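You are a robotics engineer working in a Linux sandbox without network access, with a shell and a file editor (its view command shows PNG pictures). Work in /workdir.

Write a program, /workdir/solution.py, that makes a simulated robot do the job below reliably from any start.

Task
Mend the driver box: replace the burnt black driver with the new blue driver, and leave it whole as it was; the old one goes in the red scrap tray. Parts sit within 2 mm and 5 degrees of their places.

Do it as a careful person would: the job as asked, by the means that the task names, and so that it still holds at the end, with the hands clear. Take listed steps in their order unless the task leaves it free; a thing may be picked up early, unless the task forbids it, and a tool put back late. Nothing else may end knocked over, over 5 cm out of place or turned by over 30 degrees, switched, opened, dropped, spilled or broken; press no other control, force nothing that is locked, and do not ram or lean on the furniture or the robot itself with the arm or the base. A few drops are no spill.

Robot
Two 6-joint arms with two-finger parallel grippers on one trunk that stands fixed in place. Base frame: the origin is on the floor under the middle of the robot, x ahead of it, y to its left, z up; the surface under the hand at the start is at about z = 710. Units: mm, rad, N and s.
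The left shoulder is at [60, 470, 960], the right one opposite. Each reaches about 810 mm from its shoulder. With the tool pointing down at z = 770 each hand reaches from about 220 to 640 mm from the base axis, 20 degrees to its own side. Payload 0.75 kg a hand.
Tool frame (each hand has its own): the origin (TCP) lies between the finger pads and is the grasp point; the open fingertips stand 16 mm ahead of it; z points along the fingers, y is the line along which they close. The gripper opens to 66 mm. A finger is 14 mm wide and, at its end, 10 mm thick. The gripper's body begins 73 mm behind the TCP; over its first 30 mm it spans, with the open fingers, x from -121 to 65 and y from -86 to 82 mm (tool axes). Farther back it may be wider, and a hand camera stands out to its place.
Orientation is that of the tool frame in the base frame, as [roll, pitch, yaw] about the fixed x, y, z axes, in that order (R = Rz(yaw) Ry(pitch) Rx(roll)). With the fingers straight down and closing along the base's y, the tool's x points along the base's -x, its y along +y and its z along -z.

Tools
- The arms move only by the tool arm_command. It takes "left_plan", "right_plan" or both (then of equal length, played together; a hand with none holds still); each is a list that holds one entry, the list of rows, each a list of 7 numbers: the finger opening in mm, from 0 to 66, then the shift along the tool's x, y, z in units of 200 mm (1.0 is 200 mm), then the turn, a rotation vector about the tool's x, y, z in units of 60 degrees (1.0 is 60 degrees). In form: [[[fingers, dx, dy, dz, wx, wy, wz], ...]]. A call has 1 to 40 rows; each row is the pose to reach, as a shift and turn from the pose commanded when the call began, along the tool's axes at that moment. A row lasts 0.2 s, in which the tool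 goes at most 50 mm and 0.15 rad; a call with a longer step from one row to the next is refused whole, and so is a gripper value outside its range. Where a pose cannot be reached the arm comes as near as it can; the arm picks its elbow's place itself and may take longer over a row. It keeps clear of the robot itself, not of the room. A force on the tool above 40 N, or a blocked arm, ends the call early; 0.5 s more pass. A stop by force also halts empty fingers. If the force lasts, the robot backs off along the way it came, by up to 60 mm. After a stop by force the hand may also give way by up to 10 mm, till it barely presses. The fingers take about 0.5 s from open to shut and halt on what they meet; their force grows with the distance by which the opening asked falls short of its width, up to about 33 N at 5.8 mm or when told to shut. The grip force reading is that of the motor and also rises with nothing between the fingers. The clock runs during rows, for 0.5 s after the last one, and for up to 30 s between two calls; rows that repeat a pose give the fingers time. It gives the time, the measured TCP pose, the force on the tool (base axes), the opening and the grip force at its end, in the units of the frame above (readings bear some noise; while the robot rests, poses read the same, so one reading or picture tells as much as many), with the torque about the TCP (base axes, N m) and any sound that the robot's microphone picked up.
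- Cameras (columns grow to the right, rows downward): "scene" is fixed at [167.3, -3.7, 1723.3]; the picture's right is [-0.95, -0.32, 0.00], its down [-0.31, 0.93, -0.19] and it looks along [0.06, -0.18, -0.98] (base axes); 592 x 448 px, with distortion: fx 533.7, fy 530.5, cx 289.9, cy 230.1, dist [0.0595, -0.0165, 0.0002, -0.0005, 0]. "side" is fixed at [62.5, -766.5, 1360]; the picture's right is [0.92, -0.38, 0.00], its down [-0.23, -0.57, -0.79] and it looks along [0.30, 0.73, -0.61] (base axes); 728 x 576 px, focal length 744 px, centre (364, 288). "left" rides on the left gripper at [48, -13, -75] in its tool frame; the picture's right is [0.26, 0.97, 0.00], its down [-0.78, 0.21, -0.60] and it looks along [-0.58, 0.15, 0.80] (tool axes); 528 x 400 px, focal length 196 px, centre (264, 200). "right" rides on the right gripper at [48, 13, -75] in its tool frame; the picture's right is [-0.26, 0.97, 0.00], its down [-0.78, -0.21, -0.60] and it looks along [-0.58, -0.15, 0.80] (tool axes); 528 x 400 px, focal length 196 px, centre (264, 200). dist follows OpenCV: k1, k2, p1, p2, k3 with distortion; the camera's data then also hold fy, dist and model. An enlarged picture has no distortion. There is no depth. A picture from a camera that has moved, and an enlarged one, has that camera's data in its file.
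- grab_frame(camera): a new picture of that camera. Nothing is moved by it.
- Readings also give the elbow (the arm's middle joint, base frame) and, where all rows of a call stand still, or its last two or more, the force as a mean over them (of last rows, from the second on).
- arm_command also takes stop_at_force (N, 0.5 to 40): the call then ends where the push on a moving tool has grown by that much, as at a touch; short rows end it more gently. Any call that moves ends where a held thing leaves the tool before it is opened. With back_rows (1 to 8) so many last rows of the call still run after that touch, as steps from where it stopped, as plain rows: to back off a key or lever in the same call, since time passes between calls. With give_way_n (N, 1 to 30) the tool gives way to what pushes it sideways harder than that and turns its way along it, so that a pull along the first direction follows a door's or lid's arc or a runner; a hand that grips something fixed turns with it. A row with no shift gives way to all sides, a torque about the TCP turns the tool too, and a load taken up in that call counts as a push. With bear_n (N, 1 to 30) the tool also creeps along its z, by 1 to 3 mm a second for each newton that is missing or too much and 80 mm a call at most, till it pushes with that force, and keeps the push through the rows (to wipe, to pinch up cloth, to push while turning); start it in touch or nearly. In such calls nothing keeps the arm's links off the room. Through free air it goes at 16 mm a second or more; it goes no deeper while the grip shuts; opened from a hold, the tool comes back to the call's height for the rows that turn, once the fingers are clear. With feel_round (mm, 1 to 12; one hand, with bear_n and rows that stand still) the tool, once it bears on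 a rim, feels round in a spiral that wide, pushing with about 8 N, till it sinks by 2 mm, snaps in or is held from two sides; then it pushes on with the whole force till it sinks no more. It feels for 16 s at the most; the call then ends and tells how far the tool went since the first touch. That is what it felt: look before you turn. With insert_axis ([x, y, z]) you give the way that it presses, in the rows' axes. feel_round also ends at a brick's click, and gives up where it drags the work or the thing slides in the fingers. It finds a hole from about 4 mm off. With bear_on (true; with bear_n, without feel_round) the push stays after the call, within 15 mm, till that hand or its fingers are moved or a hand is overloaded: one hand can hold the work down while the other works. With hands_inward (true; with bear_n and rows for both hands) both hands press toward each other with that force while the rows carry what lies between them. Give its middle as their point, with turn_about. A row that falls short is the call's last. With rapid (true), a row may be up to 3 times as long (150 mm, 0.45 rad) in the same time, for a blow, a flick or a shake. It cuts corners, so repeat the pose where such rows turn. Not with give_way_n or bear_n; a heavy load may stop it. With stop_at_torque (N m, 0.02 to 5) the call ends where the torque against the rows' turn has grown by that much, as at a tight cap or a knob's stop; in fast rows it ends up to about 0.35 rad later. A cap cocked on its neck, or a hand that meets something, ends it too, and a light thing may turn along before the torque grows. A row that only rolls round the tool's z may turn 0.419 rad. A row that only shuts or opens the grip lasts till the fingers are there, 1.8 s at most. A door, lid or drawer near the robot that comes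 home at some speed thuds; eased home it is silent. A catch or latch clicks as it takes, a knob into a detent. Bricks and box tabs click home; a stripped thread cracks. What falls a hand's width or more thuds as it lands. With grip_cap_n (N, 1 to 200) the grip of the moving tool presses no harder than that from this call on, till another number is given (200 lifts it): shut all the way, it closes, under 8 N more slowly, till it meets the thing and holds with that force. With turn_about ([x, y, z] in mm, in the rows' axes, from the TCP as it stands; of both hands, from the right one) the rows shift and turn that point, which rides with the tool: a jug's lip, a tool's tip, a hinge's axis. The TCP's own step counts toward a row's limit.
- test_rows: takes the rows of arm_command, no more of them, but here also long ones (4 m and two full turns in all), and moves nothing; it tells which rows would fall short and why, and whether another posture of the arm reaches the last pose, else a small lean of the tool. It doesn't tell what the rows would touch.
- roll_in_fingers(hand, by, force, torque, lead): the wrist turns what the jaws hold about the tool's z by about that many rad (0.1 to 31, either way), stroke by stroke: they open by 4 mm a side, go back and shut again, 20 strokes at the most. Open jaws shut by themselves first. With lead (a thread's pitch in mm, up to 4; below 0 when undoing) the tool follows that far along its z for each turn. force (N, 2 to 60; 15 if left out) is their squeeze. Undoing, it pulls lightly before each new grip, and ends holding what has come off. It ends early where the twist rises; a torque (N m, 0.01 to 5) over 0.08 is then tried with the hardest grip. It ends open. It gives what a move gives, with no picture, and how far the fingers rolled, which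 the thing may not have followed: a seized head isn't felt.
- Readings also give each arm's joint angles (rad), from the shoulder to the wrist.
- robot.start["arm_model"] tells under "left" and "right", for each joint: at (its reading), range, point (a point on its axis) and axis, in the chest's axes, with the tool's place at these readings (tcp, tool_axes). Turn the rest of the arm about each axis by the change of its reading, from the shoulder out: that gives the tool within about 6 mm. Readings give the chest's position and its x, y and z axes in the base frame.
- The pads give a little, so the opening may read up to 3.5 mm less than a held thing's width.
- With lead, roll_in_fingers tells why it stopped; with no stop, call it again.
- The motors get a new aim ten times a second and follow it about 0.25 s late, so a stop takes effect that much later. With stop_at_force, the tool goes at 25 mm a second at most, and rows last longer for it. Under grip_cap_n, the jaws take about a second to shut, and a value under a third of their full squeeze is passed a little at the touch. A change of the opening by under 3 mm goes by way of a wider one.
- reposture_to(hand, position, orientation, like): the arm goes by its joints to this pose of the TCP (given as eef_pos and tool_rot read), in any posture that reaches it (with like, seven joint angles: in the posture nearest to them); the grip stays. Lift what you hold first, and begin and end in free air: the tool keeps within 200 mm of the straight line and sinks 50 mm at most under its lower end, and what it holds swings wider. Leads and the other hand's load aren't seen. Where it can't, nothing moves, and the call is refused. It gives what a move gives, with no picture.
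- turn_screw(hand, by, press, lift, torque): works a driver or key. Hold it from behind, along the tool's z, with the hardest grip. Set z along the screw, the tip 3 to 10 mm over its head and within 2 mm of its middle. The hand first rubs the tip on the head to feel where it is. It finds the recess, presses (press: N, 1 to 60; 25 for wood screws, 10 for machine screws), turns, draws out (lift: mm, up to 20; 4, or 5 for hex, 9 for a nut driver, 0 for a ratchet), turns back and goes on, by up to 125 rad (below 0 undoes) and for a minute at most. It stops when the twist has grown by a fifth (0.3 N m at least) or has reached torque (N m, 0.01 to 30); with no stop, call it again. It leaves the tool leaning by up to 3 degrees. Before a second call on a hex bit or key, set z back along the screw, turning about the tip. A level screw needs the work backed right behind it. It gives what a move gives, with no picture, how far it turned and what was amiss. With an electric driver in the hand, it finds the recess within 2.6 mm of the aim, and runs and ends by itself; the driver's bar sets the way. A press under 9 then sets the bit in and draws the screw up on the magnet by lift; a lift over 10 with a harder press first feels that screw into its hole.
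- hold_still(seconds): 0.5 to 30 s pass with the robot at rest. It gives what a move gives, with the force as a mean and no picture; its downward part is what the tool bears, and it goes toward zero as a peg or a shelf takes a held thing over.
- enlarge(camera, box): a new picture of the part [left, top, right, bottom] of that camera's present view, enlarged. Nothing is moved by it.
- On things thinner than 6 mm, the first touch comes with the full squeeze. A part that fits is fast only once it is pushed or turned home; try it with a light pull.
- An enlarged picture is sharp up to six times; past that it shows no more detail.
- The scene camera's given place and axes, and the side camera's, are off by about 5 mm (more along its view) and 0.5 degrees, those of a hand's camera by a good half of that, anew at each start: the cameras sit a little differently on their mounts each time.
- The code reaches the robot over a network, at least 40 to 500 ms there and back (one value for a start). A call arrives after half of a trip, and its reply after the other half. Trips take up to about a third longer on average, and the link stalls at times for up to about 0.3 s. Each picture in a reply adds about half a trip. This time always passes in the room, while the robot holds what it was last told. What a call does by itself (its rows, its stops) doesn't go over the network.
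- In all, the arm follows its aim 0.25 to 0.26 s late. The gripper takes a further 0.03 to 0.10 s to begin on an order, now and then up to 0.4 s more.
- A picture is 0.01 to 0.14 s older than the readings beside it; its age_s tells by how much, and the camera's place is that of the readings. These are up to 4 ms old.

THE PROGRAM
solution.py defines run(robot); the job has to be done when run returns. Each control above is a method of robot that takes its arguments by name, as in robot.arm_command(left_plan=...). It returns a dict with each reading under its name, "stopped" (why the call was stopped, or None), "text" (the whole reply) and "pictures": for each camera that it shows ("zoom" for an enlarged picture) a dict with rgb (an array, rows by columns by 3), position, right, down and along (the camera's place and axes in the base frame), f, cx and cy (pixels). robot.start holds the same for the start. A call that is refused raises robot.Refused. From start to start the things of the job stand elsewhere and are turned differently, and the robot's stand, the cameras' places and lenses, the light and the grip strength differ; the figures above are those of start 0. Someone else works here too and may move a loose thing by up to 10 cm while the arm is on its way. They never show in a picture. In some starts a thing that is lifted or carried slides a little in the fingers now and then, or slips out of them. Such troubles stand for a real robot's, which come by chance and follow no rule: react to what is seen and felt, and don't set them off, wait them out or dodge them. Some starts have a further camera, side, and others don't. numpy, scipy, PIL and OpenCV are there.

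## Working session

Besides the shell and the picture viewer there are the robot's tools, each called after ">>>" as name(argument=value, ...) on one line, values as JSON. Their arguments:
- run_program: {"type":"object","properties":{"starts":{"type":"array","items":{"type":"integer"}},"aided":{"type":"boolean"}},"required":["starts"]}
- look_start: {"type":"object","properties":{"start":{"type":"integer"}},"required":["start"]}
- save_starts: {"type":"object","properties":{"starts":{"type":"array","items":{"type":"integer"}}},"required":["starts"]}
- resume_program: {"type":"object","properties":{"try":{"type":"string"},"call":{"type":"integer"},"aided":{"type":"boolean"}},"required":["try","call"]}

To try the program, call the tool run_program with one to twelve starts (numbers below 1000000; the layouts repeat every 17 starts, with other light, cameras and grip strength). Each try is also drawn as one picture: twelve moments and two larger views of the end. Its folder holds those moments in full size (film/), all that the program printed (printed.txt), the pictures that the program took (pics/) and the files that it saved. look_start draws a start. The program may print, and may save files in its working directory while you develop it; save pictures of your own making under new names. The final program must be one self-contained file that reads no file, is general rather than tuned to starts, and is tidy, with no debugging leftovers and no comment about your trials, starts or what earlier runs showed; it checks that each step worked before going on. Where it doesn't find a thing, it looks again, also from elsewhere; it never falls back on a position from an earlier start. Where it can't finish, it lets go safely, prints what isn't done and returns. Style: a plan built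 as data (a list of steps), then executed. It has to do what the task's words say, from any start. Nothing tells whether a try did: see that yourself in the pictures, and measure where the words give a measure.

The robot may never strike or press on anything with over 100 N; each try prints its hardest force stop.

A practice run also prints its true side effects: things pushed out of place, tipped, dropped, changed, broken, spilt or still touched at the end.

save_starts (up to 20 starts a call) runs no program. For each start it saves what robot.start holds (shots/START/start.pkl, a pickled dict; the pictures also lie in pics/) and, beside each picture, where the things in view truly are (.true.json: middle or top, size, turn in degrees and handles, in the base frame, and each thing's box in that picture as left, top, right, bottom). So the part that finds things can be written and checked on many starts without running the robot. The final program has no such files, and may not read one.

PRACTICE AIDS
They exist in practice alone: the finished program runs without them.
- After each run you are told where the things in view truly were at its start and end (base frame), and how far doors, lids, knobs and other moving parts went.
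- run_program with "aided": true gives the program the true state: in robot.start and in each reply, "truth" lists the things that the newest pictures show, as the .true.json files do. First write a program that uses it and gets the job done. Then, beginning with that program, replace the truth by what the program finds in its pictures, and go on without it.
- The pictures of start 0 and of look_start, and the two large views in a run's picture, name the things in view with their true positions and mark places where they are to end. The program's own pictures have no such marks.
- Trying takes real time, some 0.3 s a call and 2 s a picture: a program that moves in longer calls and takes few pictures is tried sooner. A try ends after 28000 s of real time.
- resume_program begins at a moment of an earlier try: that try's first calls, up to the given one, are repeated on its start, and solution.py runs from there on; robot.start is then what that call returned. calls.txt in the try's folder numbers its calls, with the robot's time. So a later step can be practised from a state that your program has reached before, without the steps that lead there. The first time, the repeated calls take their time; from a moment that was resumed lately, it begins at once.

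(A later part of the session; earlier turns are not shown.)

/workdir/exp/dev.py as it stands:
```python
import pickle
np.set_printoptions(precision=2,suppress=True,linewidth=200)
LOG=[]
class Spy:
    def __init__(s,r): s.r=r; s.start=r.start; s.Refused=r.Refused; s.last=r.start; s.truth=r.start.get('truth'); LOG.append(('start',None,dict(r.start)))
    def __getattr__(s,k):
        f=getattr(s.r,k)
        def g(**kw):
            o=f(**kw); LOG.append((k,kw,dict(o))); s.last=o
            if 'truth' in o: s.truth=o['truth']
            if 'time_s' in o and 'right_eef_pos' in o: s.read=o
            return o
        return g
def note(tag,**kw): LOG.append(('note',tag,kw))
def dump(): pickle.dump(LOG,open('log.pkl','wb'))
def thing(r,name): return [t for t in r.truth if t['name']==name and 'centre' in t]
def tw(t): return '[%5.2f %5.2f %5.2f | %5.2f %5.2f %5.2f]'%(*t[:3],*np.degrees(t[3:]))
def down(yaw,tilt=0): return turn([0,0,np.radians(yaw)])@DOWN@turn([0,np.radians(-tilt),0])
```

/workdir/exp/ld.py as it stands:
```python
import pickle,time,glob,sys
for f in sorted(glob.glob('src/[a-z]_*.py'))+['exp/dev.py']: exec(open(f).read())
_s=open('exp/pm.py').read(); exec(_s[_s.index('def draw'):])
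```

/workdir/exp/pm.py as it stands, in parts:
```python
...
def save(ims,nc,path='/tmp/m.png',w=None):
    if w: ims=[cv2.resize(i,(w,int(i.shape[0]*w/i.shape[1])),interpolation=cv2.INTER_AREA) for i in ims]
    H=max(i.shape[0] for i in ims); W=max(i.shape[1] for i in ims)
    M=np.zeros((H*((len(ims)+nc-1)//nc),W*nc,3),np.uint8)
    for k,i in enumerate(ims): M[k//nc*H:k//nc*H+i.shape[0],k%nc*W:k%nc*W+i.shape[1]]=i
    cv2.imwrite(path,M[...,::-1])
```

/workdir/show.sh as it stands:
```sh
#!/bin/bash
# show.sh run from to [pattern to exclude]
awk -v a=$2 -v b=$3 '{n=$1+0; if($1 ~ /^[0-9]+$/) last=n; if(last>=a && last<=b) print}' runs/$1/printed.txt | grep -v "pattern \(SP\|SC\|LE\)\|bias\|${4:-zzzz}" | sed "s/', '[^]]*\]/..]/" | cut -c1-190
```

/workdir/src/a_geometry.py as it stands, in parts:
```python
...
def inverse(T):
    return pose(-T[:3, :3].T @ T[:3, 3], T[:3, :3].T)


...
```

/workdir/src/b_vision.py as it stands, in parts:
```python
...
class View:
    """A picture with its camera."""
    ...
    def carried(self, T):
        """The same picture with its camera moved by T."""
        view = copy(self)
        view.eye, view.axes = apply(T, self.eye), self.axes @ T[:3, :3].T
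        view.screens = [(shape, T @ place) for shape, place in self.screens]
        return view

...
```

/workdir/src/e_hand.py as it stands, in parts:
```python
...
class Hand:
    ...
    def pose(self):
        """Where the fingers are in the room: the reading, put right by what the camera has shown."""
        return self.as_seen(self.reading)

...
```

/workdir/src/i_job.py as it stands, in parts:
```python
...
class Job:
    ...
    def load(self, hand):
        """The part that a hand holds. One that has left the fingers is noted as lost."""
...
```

>>> run_program(starts=[17,19,23,24], aided=true)

```text
start 17: the program ran to its end; ended at 308 s after 134 calls; force stops 0; side effects: none; picture: runs/015_start17/film.png
truly, at the start (base frame, mm): blue driver middle [305.0, -3.0, 768.0], turned -90.0 degrees; blue driver middle [305.0, -41.0, 768.0], turned -90.0 degrees; blue driver middle [299.0, 138.0, 726.0], turned -18.0 degrees; blue driver middle [305.0, -117.0, 768.0], turned -90.0 degrees; white slotted hood middle [305.0, -60.0, 770.0], turned -90.0 degrees; burnt black driver middle [305.0, -79.0, 768.0], turned -90.0 degrees; red scrap tray top [255.0, -260.0, 714.0], turned -90.0 degrees; leaflet middle [590.0, -185.0, 843.0], turned -75.0 degrees; stepper driver box middle [305.0, -60.0, 736.0], turned -90.0 degrees; green spares tray middle [267.0, 122.0, 714.0], turned -114.0 degrees; red scrap tray middle [255.0, -260.0, 722.0], turned -90.0 degrees
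truly, at the end (base frame, mm): blue driver middle [305.0, -3.0, 768.0], turned -90.0 degrees; blue driver middle [305.0, -41.0, 768.0], turned -90.0 degrees; blue driver middle [305.0, -79.0, 767.0], turned -90.0 degrees; blue driver middle [305.0, -117.0, 768.0], turned -90.0 degrees; white slotted hood middle [305.0, -60.0, 770.0], turned -90.0 degrees; burnt black driver middle [253.0, -257.0, 726.0], turned -90.0 degrees; red scrap tray top [255.0, -260.0, 714.0], turned -90.0 degrees; red scrap tray middle [255.0, -260.0, 722.0], turned -90.0 degrees; green spares tray middle [267.0, 122.0, 714.0], turned -114.0 degrees; leaflet middle [590.0, -185.0, 843.0], turned -75.0 degrees; stepper driver box middle [305.0, -60.0, 736.0], turned -90.0 degrees
 275.1 move r 1 (303 -55 805 y-89 t180) miss [0.6 2.2 1.0 | 0.2 0.1 -0.2] w 47.4 Fz 0.9
  118 277.0 move r 1 (303 -55 794 y-89 t180) miss [1.2 2.3 1.7 | 0.3 0.0 0.2] w 47.4 Fz 1.7
  119 277.0 hood fit 0.94 440 [0.2 -0.2 -0.0 | -0.1 -0.1 -0.1]
  119 277.0 hold [0.2 -0.4 -1.6 | 0.0 -0.0 -0.3]
  119 277.0 box fit 0.93 79 [1.4 -8.8 1.2 | 2.3 1.1 -0.7]
  119 277.0 bias right [-1.8 3.9 2.8 | -0.5 -1.4 -1.5]
  119 277.0 offset [0.1 11.3 6.2 | -2.0 -1.2 0.8]
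  120 279.9 move r 1 (303 -57 805 y-89 t180) miss [1.8 1.1 0.2 | 0.2 -0.0 0.4] w 47.4 Fz -2.5
  121 281.7 move r 1 (303 -57 794 y-89 t180) miss [1.6 1.0 2.5 | 0.1 -0.1 -0.1] w 47.3 Fz 3.9
  122 281.7 hood fit 0.93 436 [-0.3 0.2 -0.1 | -0.0 -0.1 0.1]
  122 281.7 hold [-0.0 -0.2 -1.8 | -0.0 -0.1 -0.2]
  122 281.7 box fit 0.94 88 [0.0 -0.0 0.0 | 0.1 -0.0 -0.0]
  122 281.7 bias right [-1.8 4.0 2.8 | -0.5 -1.3 -1.5]
  122 281.7 offset [1.4 -0.8 8.5 | 0.0 -0.1 0.0]
  123 284.7 move r 1 (302 -56 805 y-89 t180) miss [-1.0 0.6 -0.2 | -0.1 0.1 -0.1] w 47.4 Fz -3.6
  124 286.4 move r 1 (302 -56 794 y-89 t180) miss [0.6 0.8 0.9 | 0.3 -0.1 0.1] w 47.4 Fz 1.9
  125 286.4 hood fit 0.94 440 [0.0 -0.0 0.3 | -0.1 0.0 0.0]
  125 286.4 hold [0.0 -0.2 -1.5 | -0.1 -0.0 -0.1]
  125 286.4 box fit 0.91 82 [-0.1 -0.1 0.5 | 0.4 -0.0 0.2]
  125 286.4 bias right [-1.6 4.3 2.3 | -0.9 -1.3 -1.7]
  125 286.4 offset [-0.1 -0.4 6.9 | -0.1 -0.1 -0.1]
   [126] ['heard: snap'] None
  126 290.8 push -8 miss [-0.8 0.8 -0.7 | 0.3 -0.2 -0.2] w 47.6 Fz 14.2
  127 292.9 push -13 miss [-0.8 0.8 -0.9 | 0.3 -0.2 -0.2] w 47.6 Fz 23.6
  128 294.2 move r 1 (302 -54 787 y-89 t180) miss [-0.3 0.1 0.1 | 0.0 0.0 0.0] w 47.6 Fz -5.5
  129 294.2 hood fit 0.94 436 [0.6 -0.4 0.5 | -0.7 -0.9 0.0]
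  129 294.2 hold [0.6 -0.6 -0.9 | -0.8 -0.9 -0.1]
  129 294.2 box fit 0.87 83 [-0.1 0.1 -0.1 | -0.3 -0.1 -0.1]
  129 294.2 bias right [-1.5 4.1 2.4 | -0.6 -1.2 -1.5]
  129 294.2 offset [-0.4 0.2 -0.2 | -0.1 -1.0 -0.0]
  130 296.8 move r 1 (302 -55 787 y-89 t179) miss [0.0 0.0 0.0 | 0.0 0.0 0.0] w 47.6 Fz -6.1
  132 300.9 move r 1 (302 -55 832 y-89 t179) miss [-0.6 -0.6 0.1 | -0.1 0.1 0.1] w 65.6 Fz -2.9
  133 300.9 box fit 0.88 137 [0.5 0.4 0.1 | -0.0 -0.2 0.1]
  133 300.9 bias right [-1.7 3.7 2.3 | -0.6 -1.1 -1.6]
  133 300.9 hood fit 0.98 408 [-0.4 -0.1 -0.2 | -0.2 -0.6 -0.0]
done: put the hood back
  134 308.0 move r 22 (300 -340 1020 y-130 t155) miss [-5.0 0.3 4.6 | 1.2 -1.2 0.3] w 65.6 Fz 1.6
done: move the hands clear
calls 134 pics 44 robot time 308.0 real 464 cpu 35

start 19: the program ran to its end; ended at 327 s after 122 calls; force stops 0; side effects: none; picture: runs/015_start19/film.png
truly, at the start (base frame, mm): blue driver middle [355.0, 47.0, 768.0], turned -90.0 degrees; blue driver middle [355.0, 9.0, 768.0], turned -90.0 degrees; blue driver middle [481.0, -77.0, 722.0], turned 46.0 degrees; blue driver middle [355.0, -67.0, 768.0], turned -90.0 degrees; white slotted hood middle [355.0, -10.0, 770.0], turned -90.0 degrees; burnt black driver middle [355.0, -29.0, 768.0], turned -90.0 degrees; red scrap tray top [305.0, -210.0, 714.0], turned -90.0 degrees; red scrap tray middle [305.0, -210.0, 722.0], turned -90.0 degrees; stepper driver box middle [355.0, -10.0, 736.0], turned -90.0 degrees; green spares tray middle [305.0, 180.0, 714.0], turned -90.0 degrees; leaflet middle [660.0, -89.0, 843.0], turned -92.0 degrees
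truly, at the end (base frame, mm): blue driver middle [355.0, 46.0, 768.0], turned -90.0 degrees; blue driver middle [355.0, 8.0, 768.0], turned -90.0 degrees; blue driver middle [355.0, -30.0, 767.0], turned -90.0 degrees; blue driver middle [355.0, -68.0, 768.0], turned -90.0 degrees; white slotted hood middle [376.0, 196.0, 734.0], turned 7.0 degrees; burnt black driver middle [308.0, -206.0, 726.0], turned 121.0 degrees; red scrap tray top [305.0, -210.0, 714.0], turned -90.0 degrees; green spares tray middle [305.0, 180.0, 714.0], turned -90.0 degrees; stepper driver box middle [355.0, -11.0, 736.0], turned -90.0 degrees; red scrap tray middle [305.0, -210.0, 722.0], turned -90.0 degrees; leaflet middle [660.0, -89.0, 843.0], turned -92.0 degrees
able spots 131
  114 297.6 move l 22 (271 -13 936 y180 t160) miss [-2.5 1.4 -3.7 | 0.3 0.2 0.7] w 65.8 Fz 0.7
  115 297.6 box fit 0.81 132 [0.8 0.6 0.1 | -0.1 0.0 -0.4]
  115 297.6 bias left [-10.7 0.6 -3.5 | 0.7 -0.8 -0.9]
  116 304.1 move l 22 (300 340 1020 y130 t155) miss [2.1 -1.3 4.5 | -0.2 -1.1 -0.2] w 65.8 Fz 3.2
  117 309.7 move r 21 (302 -19 949 y-165 t170) miss [-1.9 0.8 -13.2 | -1.8 0.4 0.1] w 65.8 Fz -0.7
  118 309.7 box fit 0.79 136 [0.6 0.6 -0.1 | -0.2 -0.2 -0.2]
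  118 309.7 bias right [-4.8 1.7 -1.0 | 0.6 -1.5 -1.2]
  118 309.7 pattern SCRAP_PATTERN [('0.79', '(295 -205 710 y-180 t0)')]
  118 309.7 pattern SCRAP_PATTERN [('0.39', '(295 -200 710 y-174 t0)')]
  118 309.7 pattern SCRAP_PATTERN [('0.43', '(295 -200 710 y-180 t0)')]
  118 309.7 pattern SPARES_PATTERN [('0.52', '(295 180 710 y-174 t0)')]
  118 309.7 pattern SPARES_PATTERN [('0.54', '(295 180 710 y-174 t0)')]
  118 309.7 pattern SPARES_PATTERN [('0.52', '(300 180 710 y-6 t0)')]
  118 309.7 pattern LEAFLET_PATTERN [('0.64', '(555 -80 710 y-3 t0)')]
  118 309.7 pattern LEAFLET_PATTERN [('0.41', '(570 -90 710 y0 t0)')]
  118 309.7 pattern LEAFLET_PATTERN [('0.46', '(565 -90 710 y0 t0)')]
  119 318.3 move r 21 (300 -340 1020 y-130 t155) miss [0.5 -1.0 8.4 | 0.8 -1.4 -0.2] w 65.8 Fz 2.5
  120 318.3 pattern HOOD_PATTERN [('0.77', '(375 195 710 y-84 t0)'), ('0.50', '(325 190 710 y-84 t0)'), ('0.49', '(155 50 710 y-6 t0)')]
  120 318.3 hood fit 0.78 92 [-5.0 5.0 -6.5 | -3.3 3.6 1.2]
  120 318.3 hood fit 0.68 86 [15.3 6.7 -5.5 | -3.3 4.4 1.4]
  120 318.3 hood fit 0.02 3 [-0.4 -4.1 -0.2 | 0.1 -0.0 -0.1]
  120 318.3 loose hood scene True (370 200 710 y97 t0) [([376.0, 196.0, 734.0], 97.0, 176)]
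  120 318.3 carry hood left grasp (0 1 34 y-90 t175) firm True to (347 -10 752 y-1 t0) True
  121 326.1 move l 19 (369 200 804 y7 t175) miss [1.2 2.6 -2.8 | 0.3 0.3 0.3] w 65.8 Fz 1.5
  122 326.1 hood fit 0.42 172 [7.6 -0.2 3.3 | -1.5 4.2 -0.3]
  122 326.1 pattern HOOD_PATTERN [('0.23', '(230 90 710 y-144 t0)'), ('0.20', '(365 195 710 y-84 t0)'), ('0.18', '(420 200 710 y-84 t0)')]
  122 326.1 hood fit 0.03 4 [4.6 -4.2 -1.3 | 0.7 -0.1 0.8]
  122 326.1 hood fit 0.40 164 [16.6 5.4 2.9 | -1.2 4.1 1.0]
  122 326.1 hood fit 0.44 145 [-3.2 5.6 0.6 | 0.3 4.8 0.9]
  122 326.1 loose hood left False (370 200 710 y97 t0) [([376.0, 196.0, 734.0], 97.0, 176)]
trying to put the hood back: the hood is not where it was
not done: put the hood back; move the hands clear
calls 122 pics 41 robot time 326.1 real 454 cpu 39

start 23: the program ran to its end; ended at 340 s after 132 calls; force stops 0; side effects: none; picture: runs/015_start23/film.png
truly, at the start (base frame, mm): blue driver middle [455.0, 97.0, 768.0], turned -90.0 degrees; blue driver middle [455.0, 59.0, 768.0], turned -90.0 degrees; blue driver middle [548.0, 242.0, 718.0], turned 2.0 degrees; blue driver middle [455.0, -17.0, 768.0], turned -90.0 degrees; white slotted hood middle [455.0, 40.0, 770.0], turned -90.0 degrees; burnt black driver middle [455.0, 21.0, 768.0], turned -90.0 degrees; red scrap tray top [405.0, -160.0, 714.0], turned -90.0 degrees; red scrap tray middle [405.0, -160.0, 722.0], turned -90.0 degrees; green spares tray middle [479.0, 246.0, 714.0], turned -70.0 degrees; stepper driver box middle [455.0, 40.0, 736.0], turned -90.0 degrees
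truly, at the end (base frame, mm): blue driver middle [455.0, 97.0, 768.0], turned -90.0 degrees; blue driver middle [455.0, 59.0, 768.0], turned -90.0 degrees; blue driver middle [525.0, 180.0, 718.0], turned 64.0 degrees; blue driver middle [455.0, -17.0, 768.0], turned -90.0 degrees; white slotted hood middle [344.0, 167.0, 727.0], turned 59.0 degrees; burnt black driver middle [404.0, -156.0, 726.0], turned 34.0 degrees; red scrap tray top [405.0, -160.0, 714.0], turned -90.0 degrees; green spares tray middle [479.0, 246.0, 714.0], turned -70.0 degrees; stepper driver box middle [455.0, 40.0, 736.0], turned -90.0 degrees; leaflet middle [776.0, -52.0, 843.0], turned -109.0 degrees; red scrap tray middle [405.0, -160.0, 722.0], turned -90.0 degrees
117 305.9 pattern LEAFLET_PATTERN [('0.43', '(695 -25 710 y-18 t0)')]
  117 305.9 pattern LEAFLET_PATTERN [('0.49', '(690 -20 710 y-21 t0)')]
  118 314.6 move r 23 (300 -340 1020 y-130 t155) miss [-1.0 0.8 5.2 | 1.6 -1.3 -0.3] w 66.1 Fz 1.6
  120 314.6 driver fits ['0.71+0.69 n38 (520 167 720 y153 t100)', '0.74+0.77 n40 (518 168 720 y-27 t100)', '0.74+0.76 n41 (518 168 720 y-26 t100)', '0.71+0.69 n37 (520 167 720 y153 t100)']
  120 314.6 loose new driver scene True (518 168 721 y-27 t100) [([525.0, 180.0, 718.0], 154.0, 100)]
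  120 314.6 carry new driver left grasp (1 -13 25 y-90 t120) firm False to (559 145 710 y180 t0) False
  121 324.4 move l 29 (531 191 789 y-117 t140) miss [-2.9 1.5 -4.9 | 0.6 1.3 -0.3] w 28.0 Fz 1.2
  122 324.4 driver fits ['0.67+0.84 n52 (511 158 721 y-29 t100)', '0.67+0.84 n52 (511 158 721 y-29 t100)', '0.65+0.65 n37 (513 157 721 y152 t100)', '0.67+0.84 n52 (511 158 721 y-28 t100)']
  122 324.4 bias left [-2.5 -6.8 4.1 | -1.8 -1.1 -1.3]
  122 324.4 loose new driver left True (511 158 721 y-28 t100) [([525.0, 180.0, 718.0], 154.0, 100)]
  123 327.1 move l 1 (525 181 753 y-118 t140) miss [-0.2 -1.6 -1.1 | -0.3 -0.1 -0.2] w 28.0 Fz 2.5
  124 327.1 driver fits ['0.71+0.90 n66 (514 161 726 y-28 t99)', '0.71+0.90 n66 (514 161 726 y-28 t99)', '0.68+0.79 n72 (516 160 726 y153 t99)', '0.61+0.28 n48 (515 160 730 y-116 t105)']
  124 327.1 bias left [-2.5 -6.8 -1.6 | -2.1 -0.9 -1.3]
  124 327.1 loose new driver left True (514 161 721 y-28 t100) [([525.0, 180.0, 718.0], 154.0, 100)]
  125 330.0 move l 1 (528 184 729 y-118 t140) miss [-1.1 -0.8 1.1 | -0.3 0.0 -0.2] w 27.8 Fz 3.7
  126 331.3 move l 1 (528 184 743 y-118 t140) miss [-2.6 1.0 -8.0 | 0.3 0.5 -0.2] w 28.0 Fz -4.2
  127 332.6 move l 1 (528 184 728 y-118 t140) miss [1.1 -1.6 1.5 | -0.2 -0.4 0.1] w 27.9 Fz 5.8
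  128 333.9 move l 1 (528 184 743 y-118 t140) miss [1.4 0.2 -1.3 | 0.3 -0.2 0.1] w 28.1 Fz -4.8
  129 335.4 move l 1 (527 185 728 y-118 t140) miss [1.9 -0.3 2.1 | -0.2 -0.0 -0.1] w 27.4 Fz 6.1
  130 336.8 move l 1 (528 184 743 y-118 t140) miss [-1.0 1.2 -1.5 | -0.2 -0.1 0.1] w 28.2 Fz -4.6
  131 338.4 move l 1 (526 184 727 y-118 t140) miss [0.0 0.4 2.7 | 0.1 0.0 0.1] w 27.4 Fz 8.2
  132 340.1 move l 1 (528 184 769 y-118 t140) miss [-1.0 -0.2 -2.2 | 0.1 0.3 0.3] w 27.8 Fz -3.1
trying to plug the new driver in: the left fingers meet something on their way down
not done: plug the new driver in; put the hood back; move the hands clear
calls 132 pics 48 robot time 340.1 real 473 cpu 53

start 24: the program ran to its end; ended at 92 s after 37 calls; force stops 0; side effects: none; picture: runs/015_start24/film.png
truly, at the start (base frame, mm): blue driver middle [405.0, -3.0, 768.0], turned -90.0 degrees; blue driver middle [405.0, -41.0, 768.0], turned -90.0 degrees; blue driver middle [491.0, -83.0, 722.0], turned 146.0 degrees; blue driver middle [405.0, -117.0, 768.0], turned -90.0 degrees; white slotted hood middle [405.0, -60.0, 770.0], turned -90.0 degrees; burnt black driver middle [405.0, -79.0, 768.0], turned -90.0 degrees; red scrap tray top [355.0, -260.0, 714.0], turned -90.0 degrees; red scrap tray middle [355.0, -260.0, 722.0], turned -90.0 degrees; green spares tray middle [355.0, 130.0, 714.0], turned -90.0 degrees; stepper driver box middle [405.0, -60.0, 736.0], turned -90.0 degrees; leaflet middle [631.0, -68.0, 843.0], turned -89.0 degrees
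truly, at the end (base frame, mm): blue driver middle [405.0, -3.0, 768.0], turned -90.0 degrees; blue driver middle [491.0, -83.0, 722.0], turned 146.0 degrees; blue driver middle [405.0, -117.0, 768.0], turned -90.0 degrees; white slotted hood middle [405.0, -60.0, 771.0], turned -90.0 degrees; burnt black driver middle [405.0, -79.0, 768.0], turned -90.0 degrees; red scrap tray top [355.0, -260.0, 714.0], turned -90.0 degrees; stepper driver box middle [405.0, -60.0, 736.0], turned -90.0 degrees; green spares tray middle [355.0, 130.0, 714.0], turned -90.0 degrees; red scrap tray middle [355.0, -260.0, 722.0], turned -90.0 degrees; leaflet middle [631.0, -68.0, 843.0], turned -89.0 degrees
.5 Fz -3.8
   [26] [] stopped in row 5 (right hand): the held thing left the tool; the commanded pose is now the measured one
trying to take the hood off and set it down: the right arm stopped in row 5 (right hand): the held thing left the tool; the commanded pose is now the measured one
the hood slipped out of the fingers
   28  73.5 move r 25 (300 -340 1020 y-130 t155) miss [-1.5 1.5 0.5 | 0.5 0.1 -0.1] w 0.0 Fz 1.4
   29  73.5 pattern BOX_PATTERN [('0.67', '(400 -60 752 y-0 t0)'), ('0.35', '(400 66 752 y-0 t0)'), ('0.33', '(742 108 752 y-18 t0)')]
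   29  73.5 box fit 0.67 129 [-1.5 -0.3 2.6 | -0.0 -0.5 0.1]
   29  73.5 box fit 0.17 35 [-0.1 5.6 0.2 | 0.0 0.0 -0.0]
   29  73.5 box fit 0.00 0 [0.0 0.0 0.0 | 0.0 0.0 0.0]
   29  73.5 table spots 123
   30  79.4 move l 22 (291 -38 921 y165 t150) miss [-3.3 -2.1 -8.7 | 1.2 -0.6 -0.0] w 65.8 Fz 0.2
   31  79.4 box fit 0.28 34 [-1.5 0.4 1.5 | -0.2 -0.7 -0.0]
   32  79.4 pattern BOX_PATTERN [('0.42', '(399 -60 752 y-0 t0)'), ('0.32', '(381 54 752 y18 t0)'), ('0.24', '(399 -132 752 y-0 t0)')]
   32  79.4 box fit 0.28 33 [-1.7 0.8 1.7 | -0.3 -0.2 -0.1]
   32  79.4 box fit 0.11 15 [10.0 -3.7 0.7 | 3.8 2.3 -7.3]
   32  79.4 box fit 0.10 12 [6.2 -1.5 -8.1 | 0.6 0.3 0.9]
trying to take the hood off and set it down: the box is not where it was
   33  85.9 move l 22 (300 340 1020 y130 t155) miss [0.2 0.8 2.2 | -1.2 -0.6 0.6] w 65.8 Fz 1.9
   34  85.9 pattern BOX_PATTERN [('0.67', '(400 -60 752 y-0 t0)'), ('0.35', '(400 66 752 y-0 t0)'), ('0.33', '(742 108 752 y-18 t0)')]
   34  85.9 box fit 0.68 132 [-1.5 -0.3 2.7 | -0.0 -0.5 0.0]
   34  85.9 box fit 0.18 37 [-0.2 2.7 0.2 | -0.0 -0.0 -0.2]
   34  85.9 box fit 0.00 0 [0.0 0.0 0.0 | 0.0 0.0 0.0]
   34  85.9 table spots 123
   35  91.9 move l 22 (291 -38 921 y165 t150) miss [-4.6 -2.5 -3.6 | 0.7 -0.9 -0.3] w 65.8 Fz 0.4
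   36  91.9 box fit 0.30 35 [-1.9 1.1 2.1 | -0.4 -0.8 -0.2]
   37  91.9 pattern BOX_PATTERN [('0.42', '(405 -60 752 y-0 t0)'), ('0.32', '(375 54 752 y18 t0)'), ('0.24', '(399 -132 752 y-0 t0)')]
   37  91.9 box fit 0.31 34 [-7.5 1.0 1.5 | -0.7 -0.2 -0.4]
   37  91.9 box fit 0.07 10 [-5.5 1.3 1.5 | 1.5 1.8 -1.8]
   37  91.9 box fit 0.10 12 [2.6 2.5 -3.6 | 0.4 -0.2 0.7]
trying to take the hood off and set it down: the box is not where it was
not done: take the hood off and set it down; find the burnt driver; put the burnt driver in the scrap tray; plug the new driver in; put the hood back; move the hands clear
calls 37 pics 19 robot time 91.9 real 152 cpu 20
```

```bash
cd /workdir && ./show.sh 015_start24 0 28 | cut -c1-150; echo; ./show.sh 015_start19 78 104 | cut -c1-150
```

```text
    1   0.0 finger fit 0.98 99
    1   0.0 fingers left [ 3.18 -6.02 -3.34]
    2   6.3 move l 20 (300 340 1020 y130 t155) miss [-1.0 0.6 2.1 | -1.0 -0.4 -0.0] w 65.8 Fz 1.6
    3   6.3 finger fit 0.59 119
    3   6.3 fingers left [ 3.18 -6.02 -3.34]
    4   6.3 finger fit 0.83 86
    4   6.3 fingers right [ 5.36  0.51 -1.73]
    5  13.8 move r 16 (300 -340 1020 y-130 t155) miss [-1.6 -1.4 2.6 | 0.5 -0.8 -0.0] w 66.1 Fz 1.5
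    6  13.8 finger fit 0.60 123
    6  13.8 fingers right [ 5.36  0.51 -1.73]
    7  13.8 pattern BOX_PATTERN [('0.63..]
    7  13.8 box fit 0.85 309 [0.2 -0.5 -0.3 | -0.1 0.1 -0.4]
    7  13.8 box fit 0.17 78 [4.7 -1.2 0.2 | 0.0 0.1 -0.4]
    7  13.8 box fit 0.29 104 [2.9 -16.8 0.6 | 0.1 -0.1 -2.7]
    7  13.8 table spots 121
    8  23.4 move l 22 (329 -27 938 y150 t160) miss [-3.0 -2.9 -9.5 | 1.3 -0.6 0.1] w 65.8 Fz -1.9
    9  23.4 finger fit 0.51 151
    9  23.4 fingers left [ 3.18 -6.02 -3.34]
   10  23.4 box fit 0.94 317 [3.7 2.8 1.4 | 1.6 0.2 -0.3]
   11  30.6 move l 22 (300 340 1020 y130 t155) miss [-1.2 0.0 5.9 | -1.6 -1.1 0.1] w 65.8 Fz 2.7
   12  36.0 move r 21 (354 -58 947 y180 t170) miss [-1.9 2.4 -14.1 | -1.7 -0.1 0.1] w 66.1 Fz -0.4
   13  36.0 finger fit 0.64 196
   13  36.0 fingers right [ 5.36  0.51 -1.73]
   14  36.0 box fit 0.98 342 [-0.9 11.1 1.1 | 1.6 0.2 1.2]
   15  46.9 move r 21 (300 -340 1020 y-130 t155) miss [-1.0 0.9 8.3 | 1.5 -1.5 0.0] w 66.1 Fz 2.2
   17  46.9 driver fits ['0.73+0.94 n165 (486 -84 709 y-125 t0)..]
   17  46.9 loose new driver scene True (486 -84 710 y-125 t0) [([491.0, -83.0, 722.0], 236.0, 0)]
done: find the box, the trays and the new driver
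   17  46.9 carry hood right grasp (0 -1 34 y90 t175) firm True to (470 -340 710 y0 t0) True
   18  54.2 move r 25 (400 -61 846 y90 t175) miss [-2.8 -3.3 -13.0 | -2.1 0.5 0.1] w 66.1 Fz -0.2
   19  54.2 box fit 0.97 566 [5.3 0.4 1.3 | -0.1 -0.5 -0.5]
   20  56.0 move r 1 (400 -61 810 y90 t175) miss [2.7 1.0 1.9 | 0.2 -0.2 -0.2] w 66.1 Fz 2.0
   21  56.0 box fit 0.97 631 [0.2 -0.2 0.2 | -0.0 -0.1 -0.1]
   22  58.6 move r 1 (400 -61 786 y90 t175) miss [0.9 -0.3 0.6 | 0.3 -0.0 0.1] w 66.1 Fz 1.5
   23  59.6 move r 1 (401 -62 787 y90 t175) miss [-0.0 -0.4 -0.2 | -0.1 0.1 0.1] w 66.1 Fz -0.1
   [25] ['heard: pop'] None
   25  64.3 push 4 miss [0.6 0.5 3.2 | -0.2 0.2 0.0] w 47.5 Fz -3.8
   [26] [] stopped in row 5 (right hand): the held thing left the tool; the commanded pose is now the measured one
trying to take the hood off and set it down: the right arm stopped in row 5 (right hand): the held thing left the tool; the commanded pose is now the 
the hood slipped out of the fingers
   28  73.5 move r 25 (300 -340 1020 y-130 t155) miss [-1.5 1.5 0.5 | 0.5 0.1 -0.1] w 0.0 Fz 1.4

   78 194.4 move r 1 (349 -28 799 y-0 t175) miss [-0.9 -1.4 -0.1 | -0.2 0.1 -0.1] w 11.7 Fz 1.3
   79 196.0 move r 1 (349 -28 788 y-0 t175) miss [-0.1 -0.4 2.0 | -0.1 -0.0 -0.1] w 11.7 Fz 3.3
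   80 196.0 driver fits ['0.64+0.88 n173 (347 -30 761 y-0 t1)']
   80 196.0 hold [0.6 -1.0 0.7 | -0.5 1.6 0.4]
   80 196.0 box fit 0.84 802 [0.7 -0.3 0.1 | 0.1 -0.2 -0.1]
   80 196.0 offset [-0.7 -0.2 6.2 | -0.1 1.4 0.4]
   [81] ['heard: snap'] None
   81 200.1 push -8 miss [1.6 -0.7 -0.5 | 0.1 -0.0 0.1] w 11.7 Fz 18.9
   82 202.3 push -13 miss [1.7 -0.8 -0.7 | 0.2 -0.1 0.1] w 11.7 Fz 25.1
   83 203.5 move r 1 (349 -29 783 y-1 t177) miss [-0.4 0.4 0.4 | -0.0 0.1 0.1] w 11.7 Fz 2.4
   84 203.5 driver fits ['0.65+0.88 n155 (348 -29 755 y0 t1)']
   84 203.5 hold [-0.1 -0.9 0.9 | -0.5 2.2 0.6]
   84 203.5 box fit 0.80 666 [-0.3 -0.1 -0.4 | -0.0 -0.2 -0.1]
   84 203.5 offset [0.2 -0.2 0.2 | 0.2 0.6 0.5]
   85 205.8 move r 1 (349 -29 784 y-0 t176) miss [-0.0 -0.1 0.2 | 0.0 0.0 0.0] w 11.7 Fz -1.7
   87 209.4 move r 1 (350 -30 830 y-1 t176) miss [0.7 -2.4 0.9 | -0.2 0.0 -0.1] w 23.8 Fz -2.7
   88 209.4 box fit 0.77 376 [-1.3 0.8 0.3 | 0.1 0.4 0.5]
done: plug the new driver in
   88 209.4 carry hood left grasp (-0 1 34 y90 t175) firm True to (348 -10 752 y-0 t0) True
   89 216.6 move r 25 (300 -340 1020 y-130 t155) miss [-1.5 -1.4 6.2 | 1.0 -1.6 -0.2] w 23.8 Fz 1.1
   90 224.9 move l 21 (385 196 804 y-90 t175) miss [-3.0 -3.6 -5.9 | 1.2 0.1 -0.6] w 66.1 Fz 1.8
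   91 224.9 hood fit 0.99 410 [-0.4 0.1 0.1 | 0.0 0.3 -0.0]
   91 224.9 loose hood left True (385 197 710 y-180 t0) [([390.0, 196.0, 727.0], 181.0, 0)]
   92 227.4 move l 1 (385 196 768 y-90 t175) miss [2.5 -1.8 2.2 | -0.2 -0.3 0.1] w 66.1 Fz 2.0
   93 227.4 hood fit 0.97 461 [0.2 0.0 -0.1 | 0.0 -0.3 0.0]
   93 227.4 loose hood left True (384 197 710 y-180 t0) [([390.0, 196.0, 727.0], 181.0, 0)]
   94 230.4 move l 1 (384 196 744 y-90 t175) miss [-0.9 0.7 0.2 | -0.4 -0.2 0.1] w 66.1 Fz 1.6
   95 231.7 move l 1 (384 196 744 y-89 t175) miss [-0.4 0.6 -0.0 | 0.2 0.2 -0.1] w 66.1 Fz 0.4
   97 235.3 move l 1 (384 196 784 y-90 t175) miss [-1.7 1.0 -1.5 | 0.3 0.4 0.0] w 47.6 Fz -3.3
   98 235.3 hood fit 0.85 452 [-1.0 -1.2 1.1 | 0.4 1.0 0.0]
   98 235.3 hold [1.0 1.2 1.1 | -0.4 -1.0 0.0]
   98 235.3 carry hood left grasp (-0 -0 33 y90 t175) firm True to (348 -10 752 y-0 t0) True
   [99] [] stopped in row 19 (left hand): the held thing left the tool; the commanded pose is now the measured one
trying to put the hood back: the left arm stopped in row 19 (left hand): the held thing left the tool; the commanded pose is now the measured one
the hood slipped out of the fingers
  101 247.9 move l 24 (300 340 1020 y130 t155) miss [-2.5 1.9 -3.9 | 0.7 0.6 0.1] w 0.1 Fz 1.6
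  102 247.9 pattern BOX_PATTERN [('0.50..]
  102 247.9 box fit 0.64 136 [1.6 -3.9 2.1 | 0.2 -0.2 -0.5]
  102 247.9 box fit 0.13 25 [0.4 0.8 0.1 | -0.0 -0.0 0.3]
  102 247.9 box fit 0.10 21 [2.4 -3.9 -0.0 | -0.0 0.0 0.3]
  102 247.9 table spots 130
  103 254.5 move l 22 (271 -13 936 y180 t160) miss [-0.7 2.2 -11.9 | 0.8 0.7 0.1] w 65.8 Fz -0.9
  104 254.5 box fit 0.79 143 [-0.9 -3.2 0.6 | -0.6 1.1 0.3]
```

View /workdir/runs/015_start19/film.png

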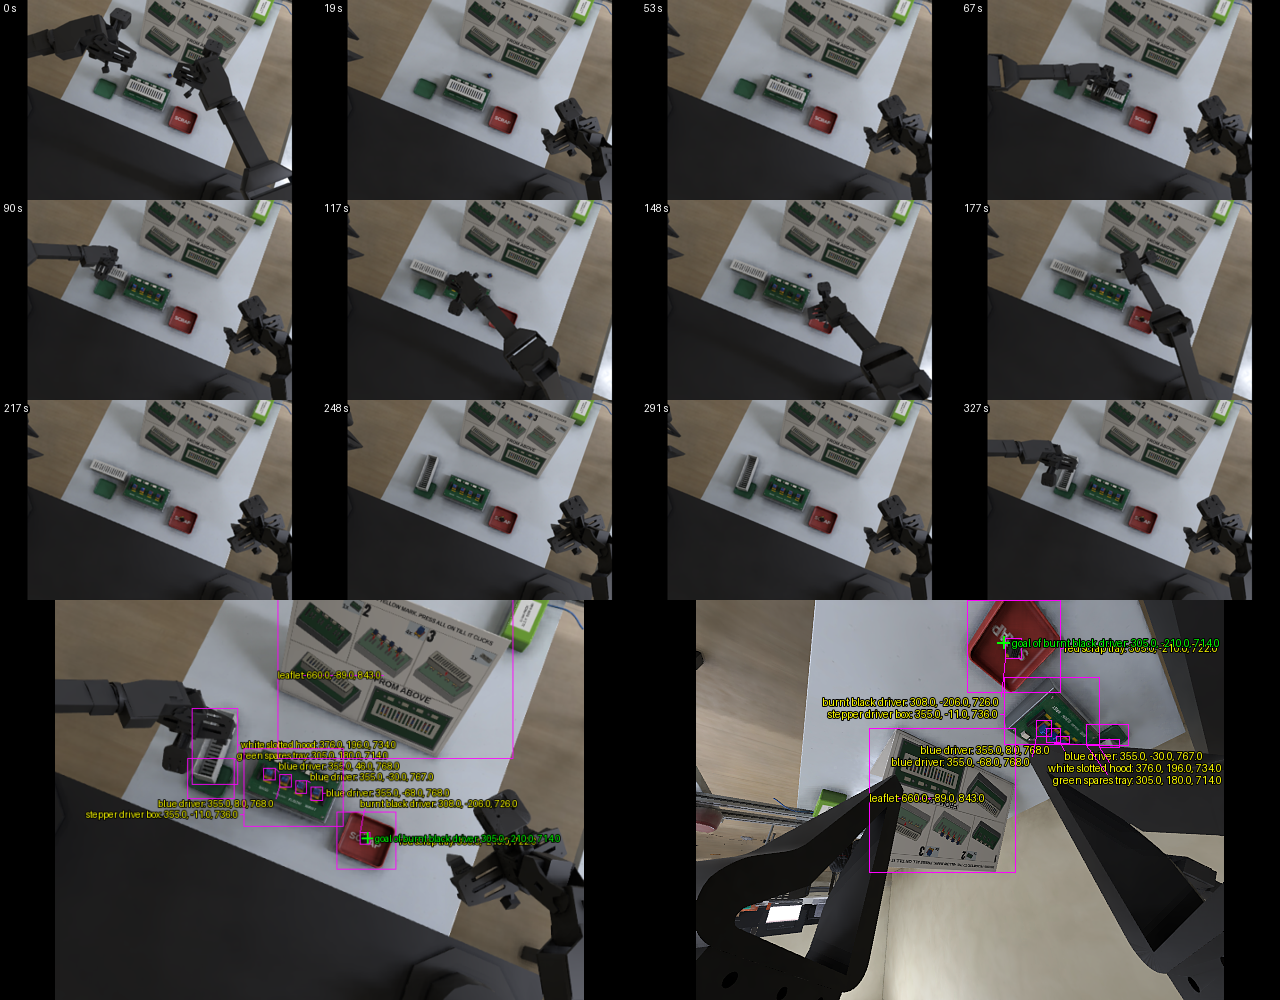

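```bash
cd /workdir && cat > /tmp/a.py <<'E'
exec(open('exp/t15.py').read().split("if __name__")[0])
np.set_printoptions(precision=2,suppress=True,linewidth=200)
for d,n in (('runs/015_start19',99),('runs/012_start14',112),('runs/015_start24',26),('runs/013_start13',24)):
    L=pickle.load(open(d+'/log.pkl','rb')); k,a,o=L[n]; s=list(a)[0].split('_')[0]
    prev=[x for x in L[:n] if x[0]=='arm_command'][-1][2]
    rows=np.array(a[s+'_plan'][0])
    print(d,o['stopped'][:20],len(rows),'t',prev['time_s'],o['time_s'],'from',prev[s+'_eef_pos'],prev[s+'_tool_rot'],'at',o[s+'_eef_pos'],o[s+'_tool_rot'],o[s+'_grip_width'],o[s+'_grip_force'])
    print(np.round(rows[:,1:4]*200).astype(int).tolist())
L=pickle.load(open('runs/015_start24/log.pkl','rb')); last=L[0][2]
for n,(k,a,o) in enumerate(L[:14]):
    if k=='arm_command': last=o
    if k=='enlarge':
        s=a['camera']; rd=pose(last[s+'_eef_pos'],Rotation.from_euler('xyz',last[s+'_tool_rot']).as_matrix())
        v=View(o['pictures']['zoom']).carried(inverse(rd)); print(n,s,a['box'],v.eye,v.axes.round(4).ravel()*100,v.centre,v.focal,o['pictures']['zoom'].get('age_s'))
ims=[L[n][2]['pictures']['zoom']['rgb'] for n in (1,3,9)]
save(ims+[np.dstack([i[...,1] for i in ims])],2)
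E
python /tmp/a.py
```

```text
runs/015_start19 stopped in row 19 (l 34 t 235.3 240.7 from [387.5, 198.7, 782.8] [3.14, 0.092, -1.546] at [386.0, 82.1, 837.3] [3.121, -0.001, 3.065] 0.1 23.1
[[-5, 1, -28], [-7, 1, -57], [0, 3, -44], [8, 2, -45], [16, 2, -46], [23, 1, -46], [31, 1, -47], [39, 0, -48], [47, 1, -48], [55, 1, -49], [63, 1, -49], [70, 1, -50], [78, 2, -50], [86, 3, -51], [94, 4, -51], [101, 5, -52], [109, 7, -52], [117, 8, -53], [124, 10, -53], [131, 12, -54], [139, 14, -54], [146, 16, -55], [153, 19, -55], [161, 21, -55], [168, 24, -56], [175, 27, -56], [182, 30, -56], [189, 33, -57], [195, 36, -57], [202, 40, -57], [201, 41, -43], [201, 41, -43], [201, 41, -43], [201, 41, -43]]
runs/012_start14 stopped in row 10 (r 15 t 252.8 258.9 from [478.9, -279.8, 784.5] [-3.115, 0.007, 1.508] at [445.8, -150.7, 830.3] [-3.093, 0.03, 1.496] 0.3 22.9
[[-1, 0, -29], [-2, -1, -58], [20, -10, -37], [44, -15, -37], [67, -22, -36], [90, -30, -36], [113, -40, -36], [135, -51, -36], [157, -63, -35], [178, -77, -35], [199, -93, -34], [197, -94, -20], [197, -94, -20], [197, -94, -20], [197, -94, -20]]
runs/015_start24 stopped in row 5 (ri 5 t 64.3 66.5 from [404.2, -60.4, 789.8] [3.141, -0.117, 1.572] at [404.8, -60.4, 823.3] [3.138, -0.11, 1.571] 0.0 18.7
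[[-3, -3, -4], [-2, -3, -13], [-1, -2, -22], [1, -4, -31], [1, -4, -31]]
runs/013_start13 stopped in row 5 (ri 5 t 58.2 60.4 from [455.5, -112.4, 786.5] [3.133, 0.0, 1.569] at [455.2, -113.2, 823.1] [3.135, 0.002, 1.569] 0.0 23.6
[[-2, -2, -4], [-2, -2, -13], [-2, -2, -23], [-2, -2, -33], [-2, -2, -33]]
1 left [133, 79, 399, 279] [ 47.07 -13.34 -74.6 ] [ 25.53  96.69   0.22 -77.64  20.64 -59.55 -57.62  15.03  80.34] [260.  241.7] [388.3 388.3] 0.029
3 left [133, 79, 399, 279] [ 47.28 -12.28 -74.07] [ 25.62  96.66   0.17 -77.48  20.64 -59.76 -57.8   15.17  80.18] [260.  241.7] [388.3 388.3] 0.031
4 right [135, 80, 401, 282] [ 48.71  12.02 -73.94] [-25.63  96.66  -0.03 -77.49 -20.57 -59.77 -57.78 -15.3   80.17] [256.1 237.6] [387.4 387.4] 0.055
6 right [135, 80, 401, 282] [ 48.83  12.8  -74.39] [-25.57  96.68   0.16 -77.68 -20.45 -59.56 -57.55 -15.35  80.33] [256.1 237.6] [387.4 387.4] 0.029
9 left [133, 79, 399, 279] [ 47.03 -12.81 -73.94] [ 25.65  96.65   0.25 -77.46  20.71 -59.76 -57.81  15.13  80.18] [260.  241.7] [388.3 388.3] 0.05
13 right [135, 80, 401, 282] [ 48.48  12.33 -73.85] [-25.67  96.65   0.03 -77.52 -20.57 -59.73 -57.72 -15.36  80.2 ] [256.1 237.6] [387.4 387.4] 0.044
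```

View /tmp/m.png

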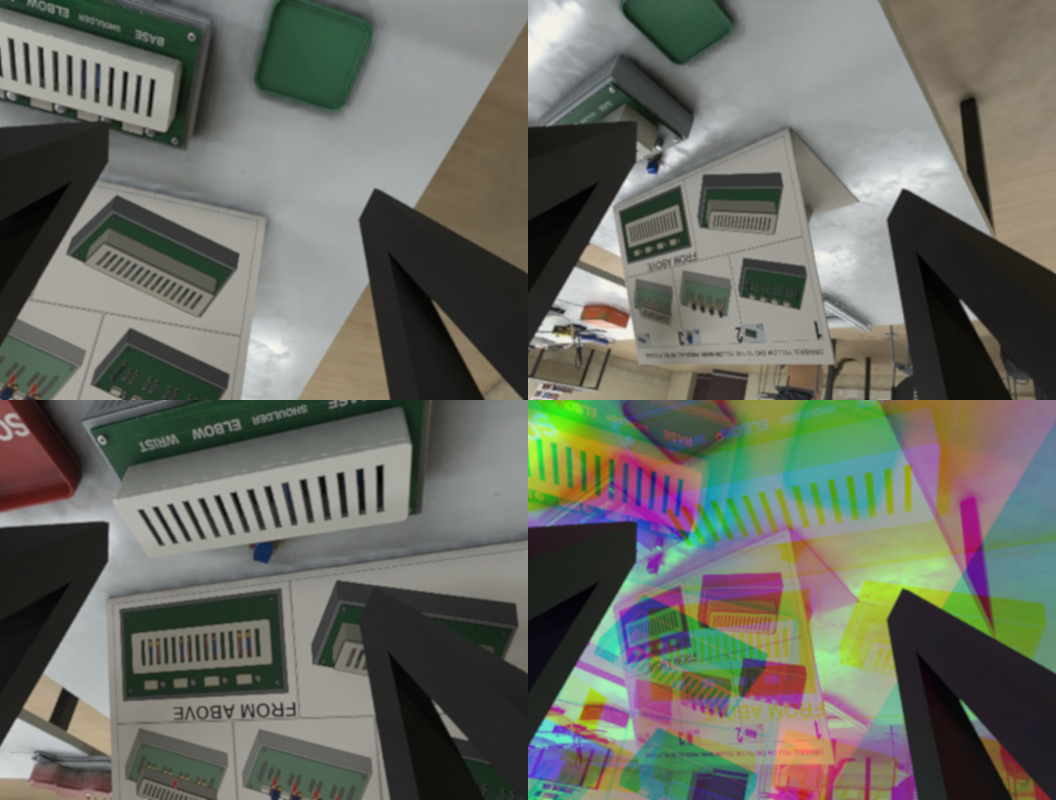

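```bash
cd /workdir
ls runs/015_start19/pics | tail -8; ls runs/012_start14/pics | tail -8; cat > /tmp/a.py <<'E'
exec(open('exp/ld.py').read())
ims=[]
for d in ('runs/015_start19','runs/012_start14'):
    L=pickle.load(open(d+'/log.pkl','rb'))
    P=[(n,k,a,o) for n,(k,a,o) in enumerate(L) if k in('grab_frame','enlarge')]
    for n,k,a,o in P[-2:]:
        print(n,k,a); ims.append(list(o['pictures'].values())[0]['rgb'])
save(ims,2,w=760)
E
python /tmp/a.py
```

```text
143_left.json
143_left.png
147_right.json
147_right.png
149_scene.json
149_scene.png
151_left.json
151_left.png
150_scene.json
150_scene.png
151_scene.json
151_scene.png
153_left.json
153_left.png
157_right.json
157_right.png
120 grab_frame {'camera': 'scene'}
122 grab_frame {'camera': 'left'}
124 grab_frame {'camera': 'left'}
127 grab_frame {'camera': 'right'}
```

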